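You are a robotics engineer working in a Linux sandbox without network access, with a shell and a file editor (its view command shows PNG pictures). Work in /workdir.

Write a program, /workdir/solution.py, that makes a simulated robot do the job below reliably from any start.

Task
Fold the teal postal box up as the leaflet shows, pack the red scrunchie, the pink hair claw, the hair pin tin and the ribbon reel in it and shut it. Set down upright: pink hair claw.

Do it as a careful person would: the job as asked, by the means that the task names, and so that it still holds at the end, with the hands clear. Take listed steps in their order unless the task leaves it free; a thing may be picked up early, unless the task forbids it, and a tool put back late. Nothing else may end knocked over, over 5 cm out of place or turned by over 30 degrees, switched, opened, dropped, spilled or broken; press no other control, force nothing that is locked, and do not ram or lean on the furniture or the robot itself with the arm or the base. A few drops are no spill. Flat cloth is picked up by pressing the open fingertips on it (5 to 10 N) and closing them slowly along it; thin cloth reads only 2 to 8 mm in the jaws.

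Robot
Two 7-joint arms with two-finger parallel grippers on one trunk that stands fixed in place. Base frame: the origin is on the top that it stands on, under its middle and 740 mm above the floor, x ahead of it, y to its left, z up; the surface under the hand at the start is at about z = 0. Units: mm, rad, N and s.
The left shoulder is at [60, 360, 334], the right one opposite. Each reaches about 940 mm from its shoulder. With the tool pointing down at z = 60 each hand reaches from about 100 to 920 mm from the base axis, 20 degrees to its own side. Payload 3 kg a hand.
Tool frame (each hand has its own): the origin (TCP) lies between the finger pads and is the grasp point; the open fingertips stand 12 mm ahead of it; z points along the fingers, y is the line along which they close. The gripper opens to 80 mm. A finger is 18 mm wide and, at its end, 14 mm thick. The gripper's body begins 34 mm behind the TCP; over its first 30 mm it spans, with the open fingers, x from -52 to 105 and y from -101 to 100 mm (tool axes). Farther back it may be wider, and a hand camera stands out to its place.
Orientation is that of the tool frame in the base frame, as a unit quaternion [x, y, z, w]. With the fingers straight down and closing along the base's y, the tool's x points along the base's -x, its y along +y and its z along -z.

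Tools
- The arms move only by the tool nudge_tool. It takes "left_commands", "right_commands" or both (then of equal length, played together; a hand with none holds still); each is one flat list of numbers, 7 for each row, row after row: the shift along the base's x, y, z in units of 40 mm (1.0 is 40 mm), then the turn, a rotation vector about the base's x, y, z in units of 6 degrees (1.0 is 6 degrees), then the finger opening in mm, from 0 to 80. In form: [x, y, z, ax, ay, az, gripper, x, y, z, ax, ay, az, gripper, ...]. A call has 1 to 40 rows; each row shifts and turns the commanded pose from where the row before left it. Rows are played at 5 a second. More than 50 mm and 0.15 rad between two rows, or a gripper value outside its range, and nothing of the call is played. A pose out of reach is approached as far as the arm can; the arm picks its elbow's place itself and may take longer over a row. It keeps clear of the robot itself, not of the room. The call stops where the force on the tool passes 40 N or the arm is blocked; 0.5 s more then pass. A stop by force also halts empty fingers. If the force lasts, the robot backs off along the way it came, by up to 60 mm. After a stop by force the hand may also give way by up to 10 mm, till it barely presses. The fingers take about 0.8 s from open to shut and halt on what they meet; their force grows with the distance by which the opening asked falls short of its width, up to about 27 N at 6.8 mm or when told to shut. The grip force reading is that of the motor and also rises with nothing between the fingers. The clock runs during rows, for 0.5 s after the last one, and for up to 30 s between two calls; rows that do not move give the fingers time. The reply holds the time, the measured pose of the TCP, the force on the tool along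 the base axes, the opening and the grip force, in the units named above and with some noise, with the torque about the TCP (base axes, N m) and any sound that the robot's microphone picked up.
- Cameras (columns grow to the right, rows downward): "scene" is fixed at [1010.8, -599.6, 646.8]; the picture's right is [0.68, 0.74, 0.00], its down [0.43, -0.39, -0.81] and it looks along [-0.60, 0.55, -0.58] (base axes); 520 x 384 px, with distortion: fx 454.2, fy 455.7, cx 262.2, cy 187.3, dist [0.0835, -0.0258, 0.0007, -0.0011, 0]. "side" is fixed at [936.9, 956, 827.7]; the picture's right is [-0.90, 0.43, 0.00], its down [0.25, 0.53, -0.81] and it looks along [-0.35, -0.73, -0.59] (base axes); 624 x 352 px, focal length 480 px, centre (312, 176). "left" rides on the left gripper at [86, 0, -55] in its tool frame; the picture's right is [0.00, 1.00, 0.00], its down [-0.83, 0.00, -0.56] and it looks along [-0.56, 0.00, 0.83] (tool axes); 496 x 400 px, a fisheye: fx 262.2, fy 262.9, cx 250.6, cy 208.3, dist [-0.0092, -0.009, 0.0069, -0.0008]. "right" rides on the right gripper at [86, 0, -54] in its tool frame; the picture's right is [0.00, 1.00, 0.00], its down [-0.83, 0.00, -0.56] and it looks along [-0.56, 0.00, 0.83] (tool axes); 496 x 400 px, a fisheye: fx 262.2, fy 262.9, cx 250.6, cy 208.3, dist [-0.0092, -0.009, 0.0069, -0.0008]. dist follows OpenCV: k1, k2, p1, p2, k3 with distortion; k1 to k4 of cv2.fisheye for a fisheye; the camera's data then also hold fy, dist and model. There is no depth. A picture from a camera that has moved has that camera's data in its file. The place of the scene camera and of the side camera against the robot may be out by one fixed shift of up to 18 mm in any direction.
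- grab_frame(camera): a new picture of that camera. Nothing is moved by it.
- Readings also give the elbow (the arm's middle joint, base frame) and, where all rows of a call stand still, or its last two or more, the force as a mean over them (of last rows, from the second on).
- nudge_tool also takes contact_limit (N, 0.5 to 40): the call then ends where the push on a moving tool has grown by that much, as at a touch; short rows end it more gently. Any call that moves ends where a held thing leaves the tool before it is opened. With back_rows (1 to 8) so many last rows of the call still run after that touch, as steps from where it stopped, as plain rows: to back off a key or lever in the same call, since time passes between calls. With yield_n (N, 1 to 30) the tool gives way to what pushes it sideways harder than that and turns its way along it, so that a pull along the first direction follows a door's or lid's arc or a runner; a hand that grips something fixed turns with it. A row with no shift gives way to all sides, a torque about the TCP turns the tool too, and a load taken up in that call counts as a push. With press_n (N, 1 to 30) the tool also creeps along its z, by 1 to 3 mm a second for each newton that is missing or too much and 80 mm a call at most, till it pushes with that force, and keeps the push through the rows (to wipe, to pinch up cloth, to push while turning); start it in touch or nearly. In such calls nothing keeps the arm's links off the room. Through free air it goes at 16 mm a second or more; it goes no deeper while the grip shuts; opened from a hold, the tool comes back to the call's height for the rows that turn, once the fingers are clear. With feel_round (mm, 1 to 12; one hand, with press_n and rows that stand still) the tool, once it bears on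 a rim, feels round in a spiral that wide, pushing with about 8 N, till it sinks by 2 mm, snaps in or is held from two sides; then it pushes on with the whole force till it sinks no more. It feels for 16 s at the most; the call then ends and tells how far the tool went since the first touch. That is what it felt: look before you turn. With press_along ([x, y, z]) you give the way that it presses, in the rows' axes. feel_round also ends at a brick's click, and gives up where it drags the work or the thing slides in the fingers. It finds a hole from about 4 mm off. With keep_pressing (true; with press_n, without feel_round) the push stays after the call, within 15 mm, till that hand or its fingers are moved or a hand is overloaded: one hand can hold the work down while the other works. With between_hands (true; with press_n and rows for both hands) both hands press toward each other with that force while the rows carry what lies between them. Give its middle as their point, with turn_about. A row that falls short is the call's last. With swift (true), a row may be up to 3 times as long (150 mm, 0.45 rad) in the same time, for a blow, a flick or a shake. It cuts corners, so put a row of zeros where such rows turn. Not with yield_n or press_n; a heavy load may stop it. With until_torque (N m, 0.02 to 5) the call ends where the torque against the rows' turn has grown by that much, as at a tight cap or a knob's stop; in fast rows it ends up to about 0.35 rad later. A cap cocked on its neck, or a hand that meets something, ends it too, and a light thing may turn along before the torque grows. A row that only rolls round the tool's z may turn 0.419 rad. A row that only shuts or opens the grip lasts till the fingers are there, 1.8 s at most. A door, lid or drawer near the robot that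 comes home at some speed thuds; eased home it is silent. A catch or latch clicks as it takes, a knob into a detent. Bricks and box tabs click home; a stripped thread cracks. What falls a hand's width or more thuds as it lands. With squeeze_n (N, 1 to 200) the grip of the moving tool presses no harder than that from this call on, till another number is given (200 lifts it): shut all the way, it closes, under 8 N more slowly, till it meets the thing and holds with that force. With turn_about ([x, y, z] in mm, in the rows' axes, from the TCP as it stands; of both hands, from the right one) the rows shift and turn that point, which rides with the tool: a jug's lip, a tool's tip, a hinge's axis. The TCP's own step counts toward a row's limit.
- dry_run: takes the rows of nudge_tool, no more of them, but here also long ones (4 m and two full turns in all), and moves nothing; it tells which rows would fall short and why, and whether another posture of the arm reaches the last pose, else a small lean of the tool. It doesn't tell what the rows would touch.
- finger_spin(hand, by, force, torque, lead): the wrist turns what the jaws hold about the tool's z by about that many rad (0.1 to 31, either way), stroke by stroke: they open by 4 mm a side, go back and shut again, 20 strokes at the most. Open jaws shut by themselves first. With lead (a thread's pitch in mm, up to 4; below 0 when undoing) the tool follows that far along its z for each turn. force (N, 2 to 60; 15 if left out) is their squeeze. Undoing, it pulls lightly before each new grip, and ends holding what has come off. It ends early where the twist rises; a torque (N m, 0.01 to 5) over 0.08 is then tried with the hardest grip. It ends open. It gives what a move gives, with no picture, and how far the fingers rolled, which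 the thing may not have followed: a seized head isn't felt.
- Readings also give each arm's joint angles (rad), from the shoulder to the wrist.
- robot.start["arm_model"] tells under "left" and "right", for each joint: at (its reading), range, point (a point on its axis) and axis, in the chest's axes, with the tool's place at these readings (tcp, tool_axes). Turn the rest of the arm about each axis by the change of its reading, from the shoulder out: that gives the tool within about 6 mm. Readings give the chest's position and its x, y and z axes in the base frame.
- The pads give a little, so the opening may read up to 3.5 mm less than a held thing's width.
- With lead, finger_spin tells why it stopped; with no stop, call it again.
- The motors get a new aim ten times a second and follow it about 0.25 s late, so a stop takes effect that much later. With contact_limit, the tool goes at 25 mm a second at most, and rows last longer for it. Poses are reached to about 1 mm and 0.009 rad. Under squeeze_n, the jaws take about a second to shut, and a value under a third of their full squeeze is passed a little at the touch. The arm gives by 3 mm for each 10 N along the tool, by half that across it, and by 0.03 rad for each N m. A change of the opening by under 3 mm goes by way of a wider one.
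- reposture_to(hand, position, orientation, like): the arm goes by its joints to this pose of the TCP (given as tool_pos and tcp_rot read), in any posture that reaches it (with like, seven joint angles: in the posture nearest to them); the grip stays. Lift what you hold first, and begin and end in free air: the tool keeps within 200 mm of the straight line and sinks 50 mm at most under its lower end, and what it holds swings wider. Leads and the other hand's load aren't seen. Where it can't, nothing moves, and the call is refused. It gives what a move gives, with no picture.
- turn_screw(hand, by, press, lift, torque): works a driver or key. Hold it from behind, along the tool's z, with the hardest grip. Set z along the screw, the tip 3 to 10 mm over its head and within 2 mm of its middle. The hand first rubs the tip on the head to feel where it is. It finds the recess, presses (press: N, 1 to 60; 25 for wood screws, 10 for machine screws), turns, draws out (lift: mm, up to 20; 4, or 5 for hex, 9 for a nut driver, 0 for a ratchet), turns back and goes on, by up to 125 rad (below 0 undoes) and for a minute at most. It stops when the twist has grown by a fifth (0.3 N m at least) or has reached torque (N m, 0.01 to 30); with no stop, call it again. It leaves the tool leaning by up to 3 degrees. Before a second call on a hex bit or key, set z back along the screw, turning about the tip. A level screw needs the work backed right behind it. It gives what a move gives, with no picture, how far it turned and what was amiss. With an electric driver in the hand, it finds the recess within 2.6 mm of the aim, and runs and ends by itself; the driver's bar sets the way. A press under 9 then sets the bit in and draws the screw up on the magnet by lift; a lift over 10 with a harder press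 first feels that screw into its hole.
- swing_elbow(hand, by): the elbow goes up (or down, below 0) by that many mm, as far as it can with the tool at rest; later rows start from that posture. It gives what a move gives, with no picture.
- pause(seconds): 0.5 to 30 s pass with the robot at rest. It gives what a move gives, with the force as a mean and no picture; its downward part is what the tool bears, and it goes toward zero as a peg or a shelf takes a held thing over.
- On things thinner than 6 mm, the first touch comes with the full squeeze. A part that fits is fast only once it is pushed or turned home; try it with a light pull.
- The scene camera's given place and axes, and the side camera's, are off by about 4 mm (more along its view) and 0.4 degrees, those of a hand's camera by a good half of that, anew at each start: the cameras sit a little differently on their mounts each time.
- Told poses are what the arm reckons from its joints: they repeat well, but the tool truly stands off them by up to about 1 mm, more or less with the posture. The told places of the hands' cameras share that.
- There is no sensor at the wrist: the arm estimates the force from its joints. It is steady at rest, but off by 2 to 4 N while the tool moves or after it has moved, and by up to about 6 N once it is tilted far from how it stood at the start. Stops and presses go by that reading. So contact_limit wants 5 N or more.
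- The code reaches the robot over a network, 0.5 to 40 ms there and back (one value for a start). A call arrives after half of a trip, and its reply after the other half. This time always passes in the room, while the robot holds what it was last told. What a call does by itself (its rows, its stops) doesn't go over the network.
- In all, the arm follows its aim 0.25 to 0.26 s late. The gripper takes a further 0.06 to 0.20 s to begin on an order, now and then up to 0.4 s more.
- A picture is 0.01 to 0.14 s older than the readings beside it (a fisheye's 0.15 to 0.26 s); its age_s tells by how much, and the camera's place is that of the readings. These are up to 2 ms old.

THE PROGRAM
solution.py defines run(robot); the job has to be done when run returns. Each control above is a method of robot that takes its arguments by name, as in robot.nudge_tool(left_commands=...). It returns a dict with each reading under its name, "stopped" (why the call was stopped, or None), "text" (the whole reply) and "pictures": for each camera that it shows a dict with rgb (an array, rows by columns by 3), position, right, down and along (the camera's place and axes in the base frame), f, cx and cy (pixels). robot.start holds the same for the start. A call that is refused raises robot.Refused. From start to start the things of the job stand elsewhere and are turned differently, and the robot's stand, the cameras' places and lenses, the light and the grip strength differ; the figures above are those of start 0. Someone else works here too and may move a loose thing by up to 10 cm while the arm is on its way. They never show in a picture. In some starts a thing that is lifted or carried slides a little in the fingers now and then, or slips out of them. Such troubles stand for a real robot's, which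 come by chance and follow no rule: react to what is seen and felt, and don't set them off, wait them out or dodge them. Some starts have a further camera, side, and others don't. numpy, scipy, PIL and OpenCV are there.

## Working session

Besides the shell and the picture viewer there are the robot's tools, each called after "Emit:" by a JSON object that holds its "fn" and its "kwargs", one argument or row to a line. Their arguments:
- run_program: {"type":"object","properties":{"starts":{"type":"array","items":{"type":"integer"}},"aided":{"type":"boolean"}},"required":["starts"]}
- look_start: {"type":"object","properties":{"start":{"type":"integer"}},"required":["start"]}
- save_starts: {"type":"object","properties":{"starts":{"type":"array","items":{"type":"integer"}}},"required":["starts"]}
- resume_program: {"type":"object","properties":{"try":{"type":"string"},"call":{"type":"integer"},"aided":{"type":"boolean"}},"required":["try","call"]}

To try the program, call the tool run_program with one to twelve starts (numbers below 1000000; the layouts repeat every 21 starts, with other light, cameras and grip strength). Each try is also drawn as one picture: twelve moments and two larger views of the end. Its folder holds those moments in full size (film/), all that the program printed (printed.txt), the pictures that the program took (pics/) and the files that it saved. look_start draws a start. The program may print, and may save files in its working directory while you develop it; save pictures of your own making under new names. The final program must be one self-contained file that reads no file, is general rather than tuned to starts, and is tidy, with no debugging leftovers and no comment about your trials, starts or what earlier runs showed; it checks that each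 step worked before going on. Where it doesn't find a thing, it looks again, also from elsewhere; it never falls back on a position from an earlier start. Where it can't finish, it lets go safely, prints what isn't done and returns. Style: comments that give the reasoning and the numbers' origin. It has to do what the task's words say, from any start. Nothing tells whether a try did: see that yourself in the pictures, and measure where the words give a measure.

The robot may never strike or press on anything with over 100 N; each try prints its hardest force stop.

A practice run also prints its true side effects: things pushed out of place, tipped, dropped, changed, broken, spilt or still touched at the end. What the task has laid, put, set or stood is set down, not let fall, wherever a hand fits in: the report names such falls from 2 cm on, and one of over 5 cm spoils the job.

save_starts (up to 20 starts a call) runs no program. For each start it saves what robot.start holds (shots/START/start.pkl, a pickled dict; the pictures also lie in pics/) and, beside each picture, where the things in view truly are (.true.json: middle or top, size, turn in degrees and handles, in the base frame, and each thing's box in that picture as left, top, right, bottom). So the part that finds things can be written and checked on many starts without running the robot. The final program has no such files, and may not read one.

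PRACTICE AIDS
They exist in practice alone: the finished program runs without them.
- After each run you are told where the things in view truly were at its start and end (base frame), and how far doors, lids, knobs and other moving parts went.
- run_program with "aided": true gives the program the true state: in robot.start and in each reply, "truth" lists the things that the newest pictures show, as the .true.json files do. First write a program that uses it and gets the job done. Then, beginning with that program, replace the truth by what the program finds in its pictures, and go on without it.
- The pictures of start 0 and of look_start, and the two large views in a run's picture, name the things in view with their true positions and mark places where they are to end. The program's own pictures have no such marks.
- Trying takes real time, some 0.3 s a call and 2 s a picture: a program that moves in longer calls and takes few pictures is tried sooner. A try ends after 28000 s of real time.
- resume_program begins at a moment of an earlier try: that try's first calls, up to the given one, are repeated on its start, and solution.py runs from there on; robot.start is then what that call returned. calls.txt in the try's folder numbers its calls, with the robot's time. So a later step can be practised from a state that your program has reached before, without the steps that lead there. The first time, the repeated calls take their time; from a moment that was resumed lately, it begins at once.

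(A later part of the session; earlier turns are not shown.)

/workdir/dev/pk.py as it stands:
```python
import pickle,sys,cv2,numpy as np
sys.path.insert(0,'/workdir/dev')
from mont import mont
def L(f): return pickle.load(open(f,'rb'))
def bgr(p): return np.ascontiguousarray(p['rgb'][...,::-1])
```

```bash
cd /workdir; ls; ls dev src; cat src/00_core.py
```

```text
__pycache__
dev
log.txt
pics
runs
shots
solution.py
src
start0
tmp
dev:
base.py
cl.py
e1.py
fold1.py
geo.py
head.py
kin.py
log
m1.py
m2.py
mk
mont.py
ov.py
pk.py
preview.py
shim.py
show.py
tab.py
tr.py

src:
00_core.py
import cv2
import numpy as np
from scipy import ndimage
from scipy.optimize import least_squares
from scipy.spatial.transform import Rotation

HANDS = ("left", "right")
UP = np.array([0.0, 0.0, 1.0])
FINGERS_DOWN = np.diag([-1.0, 1.0, -1.0])
TIP_AHEAD, FINGER_WIDTH, FINGER_THICK, MAX_OPENING = 12.0, 18.0, 14.0, 80.0


class Unfinished(Exception):
    """A step did not work and cannot be mended."""


def unit(v):
    v = np.asarray(v, float)
    return v / np.linalg.norm(v)


def turn(axis, degrees):
    return Rotation.from_rotvec(unit(axis) * np.radians(degrees)).as_matrix()


def sin(degrees):
    return np.sin(np.radians(degrees))


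def cos(degrees):
    return np.cos(np.radians(degrees))


def bearing(v):
    return float(np.degrees(np.arctan2(v[1], v[0])))


def wrap(degrees, period=360.0):
    return (degrees + period / 2) % period - period / 2


class Pose:
    """A hand's aim: TCP, spin about the vertical, lean and finger opening.

    Spin 0 has the camera toward the robot. It is never wrapped, so blending two poses turns the wrist the way
    that its last joint allows. The lean is a level vector, in degrees, toward where the wrist tips.
    """

    def __init__(self, tcp, spin, lean=(0, 0), opening=0.0):
        self.tcp = np.array(tcp, float)
        self.spin = float(spin)
        self.lean = np.array(lean[:2], float)
        self.opening = float(opening)
        tip = Rotation.from_rotvec(np.radians([-self.lean[1], self.lean[0], 0]))
        self.axes = tip.as_matrix() @ turn(UP, self.spin) @ FINGERS_DOWN

    @staticmethod
    def from_axes(tcp, axes, near_spin, opening):
        back = -axes[:, 2]
        level = np.hypot(back[0], back[1])
        lean = back[:2] / max(level, 1e-9) * np.degrees(np.arctan2(level, back[2]))
        rest = Pose(tcp, 0, lean).axes.T @ axes
        return Pose(tcp, near_spin + wrap(-bearing(rest[:, 0]) - near_spin), lean, opening)

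    def but(self, shift=(0, 0, 0), z=None, opening=None):
        tcp = self.tcp + shift
        tcp[2] = tcp[2] if z is None else z
        return Pose(tcp, self.spin, self.lean, self.opening if opening is None else opening)

    def blend(self, other, t):
        return Pose(self.tcp + t * (other.tcp - self.tcp), self.spin + t * (other.spin - self.spin),
                    self.lean + t * (other.lean - self.lean), other.opening)

    def tip_corners(self):
        side = self.opening / 2 + FINGER_THICK
        corners = [(x * FINGER_WIDTH / 2, y * side, TIP_AHEAD) for x in (-1, 1) for y in (-1, 1)]
        return self.tcp + np.array(corners) @ self.axes.T

    def tips_at(self, z):
        """The same pose with the lowest corner of the fingertips at this height."""
        return self.but(UP * (z - self.tip_corners()[:, 2].min()))


class Arms:
    """Plays poses as rows of nudge_tool and keeps the commanded poses, on which the rows build."""

    def __init__(self, robot):
        self.robot = robot
        self.reading = robot.start
        self.aim = {}
        for hand in HANDS:
            self.aim[hand] = Pose((0, 0, 0), 0, opening=np.clip(self.reading[hand + "_grip_width"], 0, MAX_OPENING))
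            self.aim[hand] = self.measured(hand)

    def measured(self, hand):
        axes = Rotation.from_quat(self.reading[hand + "_tcp_rot"]).as_matrix()
        # The three joints that stand about upright tell on which of its turns the wrist is; the arms are mirrored.
        joints = np.degrees(self.reading[hand + "_joint angles"]) * (1 if hand == "right" else -1)
        return Pose.from_axes(self.reading[hand + "_tool_pos"], axes, joints[0] + joints[2] - joints[6],
                              self.aim[hand].opening)

    def force(self, hand):
        return np.array(self.reading[hand + "_force"])

    def width(self, hand):
        return self.reading[hand + "_grip_width"]

    def play(self, paths, step=35.0, settle=0, free=False, **options):
        """Moves each hand through its poses (lists of equal length). Returns whether it got to the end."""
        rows = {hand: [self.aim[hand]] for hand in paths}
        for goals in zip(*paths.values()):
            legs = [(rows[hand][-1], goal) for hand, goal in zip(paths, goals)]
            # 8 degrees a row stay under the 0.15 rad that a row may turn.
            count = max(max(np.linalg.norm(b.tcp - a.tcp) / step,
                            np.hypot(b.spin - a.spin, np.linalg.norm(b.lean - a.lean)) / 7.0, 1) for a, b in legs)
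            count = int(np.ceil(count - 1e-6))
            for hand, (a, b) in zip(paths, legs):
                rows[hand] += [a.blend(b, (i + 1) / count) for i in range(count)]
        for poses in rows.values():
            poses += poses[-1:] * settle
        for first in range(0, len(poses) - 1, 40):
            commands = {}
            for hand in paths:
                part = rows[hand][first:first + 41]
                commands[hand + "_commands"] = [
                    float(x) for a, b in zip(part, part[1:])
                    for x in (*(b.tcp - a.tcp) / 40,
                              *Rotation.from_matrix(b.axes @ a.axes.T).as_rotvec(degrees=True) / 6, b.opening)]
            self.reading = self.robot.nudge_tool(**commands, **options)
            # A row that falls short ends the call too, but only the text tells of it.
            stopped = self.reading["stopped"] or "out of reach" in self.reading["text"]
            for hand in paths:
                self.aim[hand] = rows[hand][first:first + 41][-1]
                if stopped or free or "press_n" in options:
                    self.aim[hand] = self.measured(hand)
            if stopped:
                return False
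        return True

    def move(self, hand, *poses, **options):
        return self.play({hand: poses}, **options)

    def press(self, hand, force, along=-UP, rows=5, **options):
        return self.move(hand, self.aim[hand], settle=rows - 1, press_n=force,
                         press_along=[float(x) for x in along], **options)
```

```bash
cd /workdir; cat dev/fold1.py; cat dev/shim.py; cat dev/head.py; cat dev/mk; cat dev/log; cat dev/show.py
```

```text
class BoxFrame:
    def __init__(self, centre, to_lid):
        self.origin = np.array([centre[0], centre[1], 0.0])
        self.v = unit([to_lid[0], to_lid[1], 0])
        self.mirror = 1 if self.v[1] > 0 else -1
        self.u = self.mirror * np.cross(self.v, UP)
        self.axes = np.column_stack([self.u, self.v, UP])
        self.front, self.back = ("right", "left")[::self.mirror]
    def way(self, d): return np.asarray(d, float) @ self.axes.T
    def place(self, p): return self.origin + self.way(p)
    def local(self, p): return (np.asarray(p, float) - self.origin) @ self.axes
    def pose(self, point, spin=0, lean=(0, 0), opening=0, lead=None):
        """point: the middle of the fingertips with z their lowest corner; with lead, the corner leading that way"""
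        pose = Pose((0, 0, 0), bearing(self.u) + self.mirror * spin, self.way([*lean, 0]), opening)
        corners = pose.tip_corners()
        if lead is None:
            at = np.r_[corners.mean(0)[:2], corners[:, 2].min()]
        else:
            reach = corners @ self.way(lead)
            at = corners[reach > reach.max() - 0.5].mean(0)
        return pose.but(self.place(point) - at)

class Job:
    def __init__(self, robot):
        self.robot = robot; self.arms = Arms(robot)
    def hover(self, height=85, **goals):
        a = self.arms
        high = lambda p: p.tips_at(max(height, p.tip_corners()[:,2].min()))
        if not a.play({h: [high(a.aim[h]), high(g)] for h, g in goals.items()}, free=True, settle=1):
            for h, g in goals.items(): a.move(h, high(g), free=True, settle=1)
    def hold(self, hand, pose, force=18, brace=(0,0,0)):
        a = self.arms
        a.move(hand, pose.tips_at(15), pose.tips_at(5.5))
        a.press(hand, 7, rows=4); a.move(hand, a.aim[hand], a.aim[hand], a.aim[hand], a.aim[hand].but(self.box.way(brace)), step=2, press_n=force, press_along=[0,0,-1])
    def lift_edge(self, hand, hinge, out, length, spin, final=45, push=17):
        a, box = self.arms, self.box
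        out = np.array(out, float); hinge = np.array(hinge, float)
        start = box.pose(hinge + out * (length + 4), spin, lead=-out)
        ray = lambda t: box.way(out * cos(t) + UP * sin(t))
        a.move(hand, start.tips_at(25), start.tips_at(3), free=True)
        a.press(hand, 7, rows=3)
        table = max(a.aim[hand].tip_corners()[:, 2].min(), -1.5)
        a.move(hand, a.aim[hand].but(UP * 6), free=True)
        for attempt in range(3):
            a.move(hand, start.tips_at(table + 0.5), step=12); idle = a.force(hand)
            a.press(hand, 9, -ray(0), rows=4)
            a.press(hand, push, -ray(0), rows=4); note(self,'edge %.1f'%table)
            first = a.aim[hand]
            a.move(hand, *[first.but(length * (ray(t) - ray(0))) for t in np.linspace(0, final, 8)[1:]], settle=1, press_n=push, press_along=list(-ray(15)))
            held = (a.force(hand) - idle) @ ray(0) > 3; note(self,'lift' if held else 'SLIP')
            a.move(hand, start.tips_at(30), step=15, free=True)
            if held and attempt: return
    def arc(self, hinge, out, length, angles, spin, lean=(0,0), bite=10, gap=0):
        out = np.array(out, float); poses = []
        for t in angles:
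            along, normal = out * cos(t) + UP * sin(t), out * sin(t) - UP * cos(t)
            shaft = -self.box.pose((0,0,0),spin,lean).axes[:,2] @ self.box.axes
            shaft = unit(out*(shaft@out)+UP*shaft[2])
            p = np.array(hinge) + along * length + normal * 1.5 - bite * (shaft if shaft@normal < 0 else along) + out * gap
            poses.append(self.box.pose(p, spin, lean, lead=-out-0.3*UP))
        return poses
    def raise_side(self, side):
        a, box = self.arms, self.box
        hand, holder = (box.front, box.back)[::side]
        spin = 180 * side
        hold = box.pose((-80, 0, 0), -90, (0, 25), 80) if side > 0 else box.pose((64, -30, 0), 180, (0, 0), 80)
        v = -15 if side > 0 else 10
        self.hover(**{hand: box.pose((155 * side, v, 0), spin), holder: hold})
        self.hold(holder, hold, 20, (-4 * (side < 0), 0, 0)); note(self,'held')
        out = np.array([side, 0, 0.]); lead = -out - 0.3 * UP
        self.lift_edge(hand, (91.6 * side, v, 1.5), out, 49.7, spin)
        hinge = np.array([91.6 * side, -80 * side, 1.5]); lean = (0, -10 * side)
        spin = 160 * side
        a.move(hand, box.pose(hinge + out * 55 + UP * 20, spin, lean, lead=lead), free=True)
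        a.move(hand, box.pose(hinge + out * 54 + UP * 7, spin, lean, lead=lead), *self.arc(hinge, out, 49.7, np.linspace(20, 140, 17), spin, lean), step=12)
        a.press(hand, 12, box.way(-out * 0.6 - UP * 0.8)); self.robot.pause(seconds=10); note(self,'bent')
        back = self.arc(hinge, out, 49.7, [120, 100, 80, 68], spin, lean)
        a.move(hand, *back, back[-1].tips_at(70), step=20, free=True); note(self,'free')
        self.locate()
    def sides(self):
        box = self.box; F, K = box.front, box.back
        self.raise_side(1)
        self.hover(**{F: box.pose((100, -100, 0), 180)})
        self.hover(**{K: box.pose((-130, 100, 0), -180)})
        self.raise_side(-1)
    def ear(self, hand, side, end, final=148):
        a, box = self.arms, self.box
        hinge = np.array([93 * side, 93.3 * end, 22])
        def at(t, opening):
            along = np.array([-side * sin(t), end * cos(t), 0])
            return box.pose(hinge + along * 46, -end * side * (90 - t), opening=opening)
        astride = at(18, 70).but(box.way([18 * side, 0, 0]))
        self.hover(**{hand: astride}, height=68)
        a.move(hand, astride, astride.but(opening=26), at(18, 26), at(18, 0), step=20)
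        a.move(hand, *[at(t, 0) for t in np.linspace(18, final, 20)[1:]], settle=5)
        a.move(hand, *[at(t, 0) for t in np.linspace(final, 85, 10)[1:]], at(85, 30), at(85, 30).tips_at(68), free=True); note(self,'free')
        self.locate()
    def ears(self):
        box = self.box; F, K = box.front, box.back
        hold = box.pose((0, 190, 0), -90, (0, 0), 80)
        self.hover(**{K: hold}); self.hover(**{F: box.pose((93, -139, 0), 72)})
        self.hold(K, hold, 16)
        for side in (1, -1): self.ear(F, side, -1)
        box=self.box
        hold = box.pose((0, -175, 0), 90, (0, 0), 80)
        self.hover(**{F: hold}); self.hover(**{K: box.pose((93, 139, 0), -72)})
        self.hold(F, hold, 16)
        for side in (1, -1): self.ear(K, side, 1)
    def jaw(self, v, z, lean, opening):
        box = self.box; pose = box.pose((0, 0, 0), 180, (0, -lean), opening)
        inner = pose.tip_corners().mean(0) + box.way([0, cos(lean), sin(lean)]) * opening / 2
        return pose.but(box.place((51, v, z)) - inner)
    def front(self):
        a, box = self.arms, self.box; F, K = box.front, box.back
        self.hover(**{F: box.pose((51, -220, 0), 180)})
        hold = box.pose((-8, 72, 0), 0, (0, 0), 80); self.hover(**{K: hold}); self.hold(K, hold, 20, (-2, -2, 0))
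        self.lift_edge(F, (51, -149, 1.5), (0, -1, 0), 53.5, 180, 50, 15); self.locate()
        sweep = [(-221, 1.5, 0, 0), (-211.5, 3, 0, 0), (-206.5, 14, 0, 0), (-198.5, 32, 0, 0), (-180, 50, 0, 0), (-160, 60, 0, 0), (-135, 66, 0, 20), (-122, 67, 5, 35), (-110, 68, 10, 50), (-88, 67, 20, 60)]
        a.move(F, *[self.jaw(*p) for p in sweep], step=12); note(self,'sweep')
        for p in [(-80, 62, 28, 50), (-77, 55, 30, 33), (-75.5, 43, 25, 33), (-75, 30, 12, 28), (-79.5, 19, 4, 20), (-93.3, 15, 0, 0)]:
            a.move(F, self.jaw(*p), step=6, settle=1); note(self,'roll')
            if np.linalg.norm(a.force(F)) > 25: break
        snap(self,'scene',K)
        a.move(F, a.aim[F].but(opening=40), settle=3); note(self,'open')

import builtins, pickle, time
np.set_printoptions(precision=1, suppress=True, linewidth=200)
NAMES=['left side','right side','left front ear','right front ear','left back ear','right back ear','front wall','wall top','inner wall','back wall','lid','left lid wing','right lid wing','lid flap']
SHORT=['LS','RS','LFE','RFE','LBE','RBE','FW','WT','IW','BW','LID','LW','RW','FL']
def log(*a):
    with open('log.txt','a') as f: builtins.print(*a,file=f)
class Spy:
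    def __init__(s,r):
        s.r=r; s.T={}; s.start=r.start; s.Refused=r.Refused; s.n=0; s.last={}; s.hist=[]; s.strict=True; s.fake=type(r).__name__=='Fake'; s.take(r.start)
    def take(s,d):
        for t in d.get('truth') or []: s.T[t['name'].replace('teal postal box ','')]=t
        if d.get('stopped'): log('  STOP',s.n,d['stopped'].replace('(the readings are from after the stop)','').replace('; the commanded pose is now the measured one',''))
        for l in d.get('text','').split('\n'):
            if s.n and l.strip() and not l.startswith(('t:','left_','right_','chest','stopped in','played all','taken','stops so far','left joints','right joints')) and 'pics/' not in l: log('  TXT',s.n,l[:260])
        if 'left_tool_pos' in d and not s.fake:
            s.hist.append((s.n,{k:v for k,v in d.items() if k not in('pictures','truth')})); pickle.dump(s.hist,open('hist.pkl','wb'))
        return d
    def __getattr__(s,k):
        f=getattr(s.r,k)
        def g(*a,**kw):
            s.n+=1; d=s.take(f(*a,**kw))
            if 'limit' in str(d.get('stopped')) and 'contact_limit' not in kw and s.strict: raise SystemExit
            return d
        return g
def true_frame(T):
    B=T['teal postal box']; c=np.array(B['centre']); y=np.radians(B['yaw'])
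    P=[(0,0,*c[:2])]+[(u,v,*T[n]['pivot'][:2]) for n,u,v in(('left side',-91.6,0),('right side',91.6,0),('front wall',0,-96.5),('back wall',0,96.6)) if n in T and np.hypot(*(np.array(T[n]['pivot'])-c-turn(UP,B['yaw'])@[u,v,0])[:2])<2.5]
    P=np.array(P); a=P[:,0]+1j*P[:,1]; w=P[:,2]+1j*P[:,3]
    r=np.sum((w-w.mean())*np.conj(a-a.mean()))+3300*np.exp(1j*y); r/=abs(r); o=w.mean()-r*a.mean()
    return BoxFrame((o.real,o.imag),(-r.imag,r.real))
def note(job,tag='',full=False):
    s=job.robot
    if s.fake: s.r.mark(tag); return
    d=job.arms.reading; txt=''; fr=getattr(job,'box',None)
    if 'teal postal box' in s.T:
        fr=true_frame(s.T); A={k:s.T[n]['now'] for k,n in zip(SHORT,NAMES) if n in s.T}
        txt='box %.0f %.0f %.1f'%(*fr.origin[:2],bearing(fr.u))+(' TILT%d'%s.T['teal postal box']['tilt'] if s.T['teal postal box']['tilt'] else '')+' '+' '.join('%s%.0f'%(k,v) for k,v in A.items() if full or abs(v-s.last.get(k,0))>0.9)
        for k,v in A.items():
            if abs(v-s.last.get(k,0))>0.9: s.last[k]=v
    if fr is not None:
        for k,h in(('F',fr.front),('K',fr.back)):
            txt+=' |%s %.0f %.0f %.1f f %.0f %.0f %.0f g%.0f'%(k,*fr.local(job.arms.measured(h).tip_corners().mean(0)),*job.arms.force(h)@fr.axes,job.arms.width(h))
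    log('#%d t%.0f'%(s.n,d['t']),tag,txt)
def snap(job,*cams):
    for c in cams:
        d=job.robot.grab_frame(camera=c)
        if not job.robot.fake: pickle.dump((d['pictures'][c],dict(job.robot.T)),open('s%03d_%s.pkl'%(job.robot.n,c),'wb'))

def _loc(self): self.box=true_frame(self.robot.T)
Job.locate=_loc
def run(robot):
    job=Job(Spy(robot)); job.locate(); a=job.arms; box=job.box; F,K=box.front,box.back
cd /workdir; cat src/00_core.py dev/fold1.py dev/shim.py dev/head.py - > solution.py; python3 -m py_compile solution.py
cat $(ls -d /workdir/runs/* | tail -1)/log.txt
import sys,glob; sys.path.insert(0,'/workdir/dev')
from pk import *; import cv2,numpy as np
# show.py [run] scale cols pattern... (pkl snaps or film frames)
a=sys.argv[1:]; run=sorted(glob.glob('/workdir/runs/%s*'%('' if a[0]=='-' else a[0])))[-1]; sc=float(a[1]); cols=int(a[2]); ims=[]
for p in a[3:]:
    crop=None
    if ':' in p: p,c=p.split(':'); crop=[int(x) for x in c.split(',')]
    for f in sorted(glob.glob(f'{run}/{p}')):
        im=np.ascontiguousarray(L(f)[0]['rgb'][:,:,::-1]) if f.endswith('pkl') else cv2.imread(f)
        if crop: im=im[crop[1]:crop[3],crop[0]:crop[2]]
        im=cv2.resize(im,None,fx=sc,fy=sc,interpolation=cv2.INTER_CUBIC if sc>1 else cv2.INTER_AREA); cv2.putText(im,f.split('/')[-1][:-4],(3,12),0,0.45,(0,255,255),1); ims.append(im)
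h=max(i.shape[0] for i in ims); w=max(i.shape[1] for i in ims); out=np.zeros((h*-(-len(ims)//cols),w*min(cols,len(ims)),3),np.uint8)
for k,i in enumerate(ims): out[k//cols*h:k//cols*h+i.shape[0],k%cols*w:k%cols*w+i.shape[1]]=i
cv2.imwrite('/workdir/tmp/a.png',out); print(out.shape)
```

```bash
cd /workdir; ls runs | tail -5; dev/log; ls runs/031_start4 runs/031_start4/film; cat runs/031_start4/calls.txt | tail -15
```

```text
027_start4
028_start4
029_start4
030_start4
031_start4
#0 t77 held box 526 62 3.5 LS30 RS82 |F 63 -30 3.1 f 5 1 19 g80 |K -155 7 31.4 f -1 -0 -1 g0
#4 t84 bent box 526 62 3.6 LS139 LBE-8 |F 63 -30 3.1 f 4 -1 18 g80 |K -74 89 26.7 f -6 1 6 g0
#5 t96 free box 526 62 3.6 LS83 LBE-1 |F 63 -30 3.1 f 3 -1 20 g80 |K -124 90 70.0 f -1 -1 -1 g0
#14 t121 free box 527 61 3.7 RS88 RFE78 |F 46 -97 68.4 f -1 1 -0 g30 |K 2 190 3.3 f -3 1 15 g80
#18 t136 free box 526 61 3.6 LS88 LFE78 |F -47 -97 68.2 f -2 2 1 g30 |K 2 190 3.3 f -2 1 13 g80
#27 t159 free box 528 62 3.3 LS83 RS83 RBE78 FW-1 |F 1 -175 3.3 f -0 2 12 g80 |K 46 96 68.3 f -1 -1 -1 g30
#31 t173 free box 527 62 3.5 LBE78 |F 1 -176 3.3 f -3 1 12 g80 |K -46 98 68.2 f -1 -0 -0 g30
#42 t189 edge 0.4 box 528 63 4.0 FW-0 |F 51 -215 1.0 f 0 -13 3 g0 |K -8 72 3.3 f -1 7 18 g80
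#43 t191 lift box 528 63 3.8 WT19 IW36 |F 52 -194 43.8 f 1 -6 7 g0 |K -8 72 3.3 f -1 9 18 g80
#47 t196 edge 0.4 box 528 63 4.1 WT5 IW18 |F 50 -213 3.3 f -1 -15 8 g0 |K -8 72 3.3 f -2 8 19 g80
#48 t198 lift box 528 63 4.0 FW8 WT20 IW42 |F 50 -183 41.1 f 1 -5 4 g0 |K -8 72 3.3 f -2 7 19 g80
#50 t204 sweep box 528 62 4.0 LS79 RS79 LFE86 RFE86 FW77 IW58 |F 52 -115 58.0 f -1 1 6 g60 |K -8 72 3.3 f -3 7 20 g80
#51 t205 roll box 528 62 4.0 LFE88 RFE88 FW83 WT21 IW61 |F 51 -101 52.2 f -2 1 7 g50 |K -8 72 3.3 f -3 7 20 g80
#52 t206 roll box 528 62 3.8 LFE89 RFE89 FW85 WT24 IW72 |F 51 -90 49.3 f -2 -0 8 g34 |K -8 72 3.3 f -3 7 20 g80
#53 t207 roll box 528 62 3.8 LS82 RS82 FW89 WT22 IW93 |F 51 -88 40.6 f 1 4 14 g35 |K -8 72 3.3 f -2 7 19 g80
#54 t208 roll box 528 62 3.8 RS82 IW102 |F 53 -84 38.2 f -0 4 25 g30 |K -8 72 3.3 f -2 5 18 g80
#57 t211 open box 528 62 3.8 LS83 WT19 IW97 |F 53 -84 39.6 f 0 1 4 g40 |K -8 72 3.3 f -2 6 18 g80
runs/031_start4:
calls.txt
film
film.png
hist.pkl
log.txt
pics
printed.txt
s055_scene.pkl
s056_left.pkl
solution.py

runs/031_start4/film:
00_0s.png
01_13s.png
02_30s.png
03_47s.png
04_65s.png
05_77s.png
06_104s.png
07_121s.png
08_143s.png
09_165s.png
10_198s.png
11_211s.png
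86 191.2 s nudge_tool
87 192.3 s nudge_tool
88 193.4 s nudge_tool
89 194.7 s nudge_tool
90 196.1 s nudge_tool
91 198.2 s nudge_tool
92 199.3 s nudge_tool
93 203.7 s nudge_tool
94 205.0 s nudge_tool
95 206.2 s nudge_tool
96 207.3 s nudge_tool
97 208.4 s nudge_tool
98 208.4 s grab_frame
99 208.5 s grab_frame
100 210.9 s nudge_tool
```

```bash
cd /workdir; cat dev/kin.py; cat dev/preview.py; cat dev/base.py; cat dev/geo.py; cat dev/pk.py
```

```text
import numpy as np
from scipy.spatial.transform import Rotation
def _rod(a,t):
    K=np.array([[0,-a[2],a[1]],[a[2],0,-a[0]],[-a[1],a[0],0]]); return np.eye(3)+np.sin(t)*K+(1-np.cos(t))*K@K
class Kin:
    def __init__(s,start,h):
        m=start['arm_model'][h]; c=np.array(start['chest position'])
        s.q0=np.array(m['at']); s.rng=np.array(m['range']); s.P=np.array(m['point'])+c; s.A=np.array(m['axis']); s.A/=np.linalg.norm(s.A,axis=1)[:,None]
        s.t=np.array(m['tcp'])+c; s.R=Rotation.from_matrix(np.array(m['tool_axes']).T).as_matrix(); s.h=h
    def fk(s,q):
        R=np.eye(3); t=np.zeros(3); P=[];A=[]
        for i in range(7):
            P.append(R@s.P[i]+t); A.append(R@s.A[i]); r=_rod(s.A[i],q[i]-s.q0[i]); t=t+R@(s.P[i]-r@s.P[i]); R=R@r
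        return R@s.t+t,R@s.R,np.array(P),np.array(A)
    def ik(s,q,p,R):
        q=q.copy()
        for it in range(25):
            t,Rt,P,A=s.fk(q); e=np.r_[(p-t)/1000,0.3*Rotation.from_matrix(R@Rt.T).as_rotvec()]
            if np.abs(e).max()<2e-4 and it: break
            J=np.vstack([np.cross(A,(t-P)/1000).T,0.3*A.T]); Ji=J.T@np.linalg.inv(J@J.T+1e-4*np.eye(6))
            z=0.02*(s.q0-q)*(it==0)+0.3*(np.clip(q,s.rng[:,0]+0.15,s.rng[:,1]-0.15)-q)
            dq=Ji@e+(np.eye(7)-Ji@J)@z; q=np.clip(q+dq/max(1,np.abs(dq).max()/0.2),s.rng[:,0],s.rng[:,1])
        return q,np.abs(e).max()*1000
def boxpts(c,h,R=np.eye(3),d=12):
    g=[np.linspace(-x,x,max(2,int(2*x/d)+1)) for x in h]; G=np.stack(np.meshgrid(*g),-1).reshape(-1,3)
    G=G[(np.abs(np.abs(G)-h)<1e-6).sum(1)>=2]; return c+G@R.T
CAMR=_rod([0,1,0],np.radians(-34))
HB=[((0,0,-47),(20,101,13),np.eye(3)),((0,0,-83),(24,101,23),np.eye(3)),((0,0,-85),(31,35,23),np.eye(3)),((-41,0,-65),(11,16,21),np.eye(3)),((93,0,-65),(12,12,12),CAMR),((55,0,-80),(32,5,12),np.eye(3)),((0,-70,-115),(8,31,10),np.eye(3))]
HP=np.vstack([boxpts(np.array(c),np.array(h,float),R) for c,h,R in HB])
def fingers(g): return [((0,s*(g/2+7),3),(9,7,9),np.eye(3)) for s in(-1,1)]+[((0,s*(g/2+16),-26),(10.5,10,8),np.eye(3)) for s in(-1,1)]
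def sdbox(X,c,h,R):
    d=np.abs((X-c)@R)-h; return np.linalg.norm(np.maximum(d,0),axis=-1)+np.minimum(d.max(-1),0)
class Body:
    def __init__(s,kin,q,g):
        t,R,P,A=kin.fk(q); s.t,s.R,s.g=t,R,g
        seg=lambda a,b,r,n:[(*(a+(b-a)*k),r) for k in np.linspace(0,1,n)]
        T=lambda *x:t+R@np.array(x,float)
        S=seg(T(0,0,-145),T(0,0,-245),47,5)+[(*T(-45,45,-128),24),(*T(-58,58,-124),18)]
        fa=P[4]-A[4]*(A[4]@(P[4]-P[3]))
        s6=A[5]*(1 if kin.h=='left' else -1)
        S+=seg(T(0,0,-207),P[5],54,3)+[(*(P[5]-s6*70),58)]+seg(P[5]-s6*70,(P[5]+fa)/2,50,4)+seg((P[5]+fa)/2,fa,62,4)+[(*(P[3]+k*A[3]*50),62) for k in(-1,1)]
        s.nfore=len(S)
        S+=seg(P[2],P[1],68,5)+seg(P[0],P[0]-[0,0,240],75,4)
        s.S=np.array(S); s.H=t+HP@R.T
        s.F=t+np.vstack([boxpts(np.array(c),np.array(h,float),r,9) for c,h,r in fingers(g)])@R.T
        s.X=np.vstack([s.S,np.c_[np.vstack([s.H,s.F]),np.zeros(len(s.H)+len(s.F))]])
        s.M=np.vstack([s.X[:s.nfore],s.X[len(S):]])
    def sd(s,X):
        L=(X[:,:3]-s.t)@s.R
        d=np.min([sdbox(L,np.array(c),np.array(h),r) for c,h,r in HB+fingers(s.g)],0)
        return (np.minimum(d,(np.linalg.norm(X[:,None,:3]-s.S[:,:3],axis=2)-s.S[:,3]).min(1))-X[:,3]).min()
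    def selfd(s):
        X=np.vstack([s.S[:11],s.X[len(s.S):]]); S=s.S[-6:]
        return (np.linalg.norm(X[:,None,:3]-S[:,:3],axis=2)-S[:,3]-X[:,3:]).min()
def leaflet_sd(X,c,yaw):
    R=_rod([0,0,1],np.radians(yaw)); L=(X[:,:3]-[c[0],c[1],0])@R
    n=np.array([0,-0.866,0.5])
    d=np.stack([np.abs(L[:,0])-210,L[:,2]-265,(L-[0,-96.5,0])@n,L[:,1]-96.5],1)
    return (np.hypot(np.maximum(d[:,0],0),np.maximum(d[:,1:].max(1),0))+np.minimum(d.max(1),0)-X[:,3]).min()
import sys,copy; sys.path.insert(0,'/workdir/dev')
from pk import *; from tr import truth; from kin import *
class Fake:
    class Refused(Exception): pass
    def __init__(s,start,box=None,leaf='keep',verbose=True):
        s.start=L(f'/workdir/shots/{start}/start.pkl'); T={}
        for k in range(start%21,40,21): T.update(truth(k))
        s.T=[t for n,t in T.items() if 'pivot' not in t]; s.box=T['teal postal box']
        if box: s.box['centre']=[box[0],box[1],2]; s.box['yaw']=box[2]
        lf=T.get('box leaflet',dict(centre=[190,50],yaw=92)); s.leaf=(lf['centre'],lf['yaw']) if leaf=='keep' else leaf
        s.start['truth']=s.T; s.k={h:Kin(s.start,h) for h in('left','right')}
        s.q={h:s.k[h].q0.copy() for h in s.k}; s.c={h:s.k[h].fk(s.q[h])[:2] for h in s.k}; s.g={h:80 for h in s.k}
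        s.B={h:Body(s.k[h],s.q[h],80) for h in s.k}; s.m={}; s.t=0; s.out=[]; s.verbose=verbose; s.f={h:[0,0,0] for h in s.k}
    def low(s,k,v): s.m[k]=min(s.m.get(k,1e9),v)
    def read(s):
        d=dict(stopped=None,text='',t=s.t,truth=s.T,pictures=s.start['pictures'])
        for h in s.k: d.update({h+'_tool_pos':s.c[h][0],h+'_tcp_rot':Rotation.from_matrix(s.c[h][1]).as_quat(),h+'_force':s.f[h],h+'_grip_width':s.g[h],h+'_joint angles':s.q[h],h+'_grasp_force':10,h+'_wrist_torque':[0,0,0]})
        return d
    def nudge_tool(s,**kw):
        C={h:np.reshape(kw[h+'_commands'],(-1,7)) for h in s.k if h+'_commands' in kw}
        for i in range(len(next(iter(C.values())))):
            s.t+=0.2
            for h,c in C.items():
                r=c[i]; assert np.linalg.norm(r[:3])<=1.25 and np.linalg.norm(r[3:6])*6<8.59 and 0<=r[6]<=80
                s.f[h]=-kw.get('press_n',0)*np.array(kw.get('press_along',[0,0,0]))
                if not np.abs(r[:6]).max()>1e-6 and r[6]==s.g[h]: continue
                s.c[h]=(s.c[h][0]+r[:3]*40,Rotation.from_rotvec(np.radians(r[3:6]*6)).as_matrix()@s.c[h][1]); s.g[h]=r[6]
                s.q[h],e=s.k[h].ik(s.q[h],*s.c[h]); b=s.B[h]=Body(s.k[h],s.q[h],r[6])
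                s.low(h[0]+'reach',20-e*5); mg=np.degrees(np.minimum(s.q[h]-s.k[h].rng[:,0],s.k[h].rng[:,1]-s.q[h])); s.low(h[0]+'j%d'%(mg.argmin()+1),mg.min()*2)
                s.low(h[0]+'stretch',(s.q[h][3]-0.47)*40)
                if s.leaf: s.low(h[0]+'leaf',leaflet_sd(b.M,*s.leaf))
                s.low(h[0]+'table',min(b.H[:,2].min(),(b.S[:b.nfore,2]-b.S[:b.nfore,3]).min())*3)
                s.low(h[0]+'pole',(np.hypot(b.M[:,0]+10,b.M[:,1])-b.M[:,3]-45).min()); s.low(h[0]+'self',b.selfd())
            s.low('arms',min(s.B['left'].sd(s.B['right'].X),s.B['right'].sd(s.B['left'].X)))
        s.t+=0.5
        return s.read()
    def grab_frame(s,camera): return s.read()
    def pause(s,seconds): return s.read()
    def mark(s,tag):
        bad={k:int(v) for k,v in s.m.items() if v<(30 if k=="arms" else 15)}
        if bad: s.out.append('%s@%d %s'%(tag,s.t,' '.join('%s=%d'%x for x in bad.items())))
        s.m={}
if __name__=='__main__':
    ns={}; exec(open('/workdir/solution.py').read(),ns); ns['log']=lambda *a:None
    for a in sys.argv[1:]:
        v=[int(x) for x in a.split(',')]
        f=Fake(v[0],v[1:4],'keep' if len(v)<5 else None if len(v)==5 else (v[4:6],v[6])); ns['run'](f); f.mark('end'); print(a,'t=%d'%f.t,'; '.join(f.out))
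import numpy as np, cv2, time, pickle, json
from scipy.spatial.transform import Rotation as Rot
np.set_printoptions(precision=1, suppress=True, linewidth=200)
HANDS=('left','right')
def unit(v):
    v=np.asarray(v,float); return v/np.linalg.norm(v)
def frame(z,y=None,x=None):
    z=unit(z)
    if y is not None:
        y=np.asarray(y,float); y=unit(y-z*(y@z)); x=np.cross(y,z)
    else:
        x=np.asarray(x,float); x=unit(x-z*(x@z)); y=np.cross(z,x)
    return np.column_stack([x,y,z])
def rot(axis,deg): return Rot.from_rotvec(unit(axis)*np.radians(deg)).as_matrix()
DOWN=frame([0,0,-1],[0,1,0])
class Bot:
    def __init__(s,robot):
        s.r=robot; s.T={}; s.grip={h:robot.start[h+'_grip_width'] for h in HANDS}; s.take(robot.start)
    def take(s,d):
        s.d=d
        tr=d.get('truth')
        if tr:
            for t in (tr['things'] if isinstance(tr,dict) and 'things' in tr else tr): s.T[t['name'].replace('teal postal box ','')]=t
        return d
    def pose(s,h): return np.array(s.d[h+'_tool_pos'],float),Rot.from_quat(s.d[h+'_tcp_rot']).as_matrix()
    def go(s,step=35,ang=7,**kw):
        opt={k:v for k,v in kw.items() if k not in HANDS}
        tg={h:kw[h] for h in HANDS if h in kw}
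        n=1; D={}
        for h,(p,R,g) in tg.items():
            p0,R0=s.pose(h); dp=np.asarray(p,float)-p0; dr=np.degrees(Rot.from_matrix(R@R0.T).as_rotvec())
            n=max(n,int(np.ceil(np.linalg.norm(dp)/step)),int(np.ceil(np.linalg.norm(dr)/ang))); D[h]=(dp,dr,g)
        k=0
        while k<n:
            m=min(40,n-k); k+=m
            d=s.take(s.r.nudge_tool(**{h+'_commands':[*(dp/n/40),*(dr/n/6),g]*m for h,(dp,dr,g) in D.items()},**opt))
            if d['stopped']: print('STOP',d['stopped']); break
        return d
    def pic(s,c,name=None):
        d=s.r.grab_frame(camera=c)
        if 'left_tool_pos' in d: s.take(d)
        p=d['pictures'][c]
        if name: pickle.dump(p,open(name+'.pkl','wb'))
        return p
def project(pic,P):
    P=np.asarray(P,float)-pic['position']
    x,y,z=P@pic['right'],P@pic['down'],P@pic['along']
    k=pic.get('dist'); model=pic.get('model')
    if model=='fisheye':
        r=np.hypot(x,y)+1e-9; th=np.arctan2(r,z); t2=th*th
        s=th*(1+t2*(k[0]+t2*(k[1]+t2*(k[2]+t2*k[3]))))/r; u,v=x*s,y*s
        bad=th>1.5
    else:
        bad=z<1; z=np.maximum(z,1); u,v=x/z,y/z
        if k is not None:
            r2=u*u+v*v; bad=bad|(r2>1.5); s=1+r2*(k[0]+r2*(k[1]+r2*k[4]))
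            u,v=u*s+2*k[2]*u*v+k[3]*(r2+2*u*u),v*s+k[2]*(r2+2*v*v)+2*k[3]*u*v
    U=np.stack([pic['cx']+pic['f']*u,pic['cy']+pic.get('fy',pic['f'])*v],-1)
    return np.where(bad[...,None],-1e4,U)
NAMES=['left side','right side','left front ear','right front ear','left back ear','right back ear','front wall','wall top','inner wall','back wall','lid','left lid wing','right lid wing','lid flap']
SHORT=['LS','RS','LFE','RFE','LBE','RBE','FW','WT','IW','BW','LID','LW','RW','FL']
def show(b,tag=''):
    B=b.T['teal postal box']; d=b.d
    print(tag,'t%.0f'%d['t'],'box',B['centre'],B['yaw'],B['tilt'],' '.join('%s%.0f'%(s,b.T[n]['now']) for s,n in zip(SHORT,NAMES) if n in b.T and abs(b.T[n]['now'])>0.5),'| L',np.array(d['left_tool_pos']),np.array(d['left_force']),'R',np.array(d['right_tool_pos']),np.array(d['right_force']),[ (k,d[k]) for k in d if 'sound' in k or 'heard' in k])
def boxframe(b):
    B=b.T['teal postal box']; c=np.array(B['centre']); c[2]=0
    return c,rot([0,0,1],B['yaw'])
class Bot(Bot):
    def __init__(s,robot):
        super().__init__(robot); s.cmd={}
        for h in HANDS: s.sync(h)
    def sync(s,h): s.cmd[h]=s.pose(h)
    def path(s,wps,step=35,ang=7,hold=0,**opt):
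        """wps: list of dict(hand->(p,R,g)) optional 'step'"""
        hands=[h for h in HANDS if any(h in w for w in wps)]
        cur={h:(*s.cmd[h],s.grip[h]) for h in hands}; rows=[]
        for w in wps:
            n=w.get('n',1); D={}
            for h in hands:
                p0,R0,g0=cur[h]; p,R,g=w.get(h,cur[h])
                p=p0 if p is None else np.asarray(p,float); R=R0 if R is None else R; g=g0 if g is None else g
                dp=p-p0; dr=Rot.from_matrix(R@R0.T).as_rotvec(); D[h]=(p0,R0,g0,dp,dr,g); cur[h]=(p,R,g)
                n=max(n,int(np.ceil(np.linalg.norm(dp)/w.get('step',step)-1e-6)),int(np.ceil(np.degrees(np.linalg.norm(dr))/w.get('ang',ang)-1e-6)))
            for i in range(1,n+1):
                rows.append({h:([*(dp/n/40),*(np.degrees(dr)/n/6),float(np.clip(g,0,80))],(p0+dp*i/n,Rot.from_rotvec(dr*i/n).as_matrix()@R0)) for h,(p0,R0,g0,dp,dr,g) in D.items()})
        rows+=[{h:([0]*6+[rows[-1][h][0][6]],rows[-1][h][1]) for h in hands}]*hold
        for k in range(0,len(rows),40):
            part=rows[k:k+40]
            d=s.take(s.r.nudge_tool(**{h+'_commands':[float(x) for r in part for x in r[h][0]] for h in hands},**opt))
            for h in hands: s.cmd[h]=part[-1][h][1]; s.grip[h]=part[-1][h][0][6]
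            if d['stopped'] or 'press_n' in opt:
                for h in hands: s.sync(h)
            if d['stopped']: print('STOP',d['stopped']); break
        return d
    def go(s,**kw):
        return s.path([{h:kw.pop(h) for h in HANDS if h in kw}],**kw)
    def press(s,h,n,along=(0,0,-1),rows=6,keep=False):
        return s.path([{h:(None,None,None),'n':rows}],press_n=n,press_along=[float(a) for a in along],**({'keep_pressing':True} if keep else {}))
import builtins
def print(*a):
    with open('log.txt','a') as f: builtins.print(*a,file=f)
def look(cam,tg,xdir,g=80):
    cam=np.array(cam,float); a=unit(np.array(tg)-cam); xx=unit(np.array(xdir)-a*(a@xdir))
    z=0.8263*a+0.5632*xx; x=-0.5632*a+0.8263*xx
    R=frame(z,x=x); return (cam-R@[86,0,-55],R,g)
import sys; sys.path.insert(0,'dev')
from pk import *; from base import *; from tr import truth
acc={}
for s in range(40):
    T=truth(s); b=T['teal postal box']; 
    c=np.array(b['centre'][:2]); 
    ax=[np.array(T['teal postal box '+n]['centre'][:2])-c for n in ('lid flap','lid','inner wall') if 'teal postal box '+n in T]
    if not ax: continue
    y0=np.radians(b['yaw']); v0=np.array([-np.sin(y0),np.cos(y0)])
    v=unit(sum(a*np.sign(a@v0) for a in ax)); u=np.array([v[1],-v[0]])
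    for n,t in T.items():
        if 'pivot' in t:
            acc.setdefault(n,[]).append([(np.array(t[k][:2])-c)@w for k in('pivot','centre') for w in (u,v)])
for n,a in sorted(acc.items()): print(n,len(a),np.mean(a,0))
yaw=np.radians(-23.3); c=np.array([460,44,3.]); u=np.array([np.cos(yaw),np.sin(yaw),0]); v=np.array([-np.sin(yaw),np.cos(yaw),0])
S=3
V,U=np.meshgrid(np.arange(-220,390,1/S),np.arange(-160,160,1/S))
P=c+U[...,None]*u+V[...,None]*v
out=np.zeros(U.shape+(3,),np.uint8)
for n,lo,hi in (('b0',-300,-40),('b1',-40,120),('b2',120,260),('b3',260,500)):
    p=L(f'runs/003_start0/{n}.pkl'); m=project(p,P).astype(np.float32)
    im=cv2.remap(bgr(p),m[...,0],m[...,1],cv2.INTER_CUBIC); k=(V>=lo)&(V<hi); out[k]=im[k]
out=cv2.convertScaleAbs(out,alpha=1.4)
for x in range(-200,390,20):
    cv2.line(out,((x+220)*S,0),((x+220)*S,12),(0,0,0)); cv2.putText(out,str(x),((x+220)*S-12,24),0,0.4,(0,0,0))
    for y in range(-140,160,20): cv2.circle(out,((x+220)*S,(y+160)*S),1,(0,0,255),-1)
for y in range(-140,160,20): cv2.putText(out,str(y),(0,(y+160)*S+4),0,0.4,(0,0,0))
cv2.imwrite('tmp/a.png',out)
import pickle,sys,cv2,numpy as np
sys.path.insert(0,'/workdir/dev')
from mont import mont
def L(f): return pickle.load(open(f,'rb'))
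def bgr(p): return np.ascontiguousarray(p['rgb'][...,::-1])
```

```bash
cd /workdir; python3 dev/show.py - 1.6 2 's055_scene.pkl' 's056_left.pkl'
```

```text
(640, 1664, 3)
```

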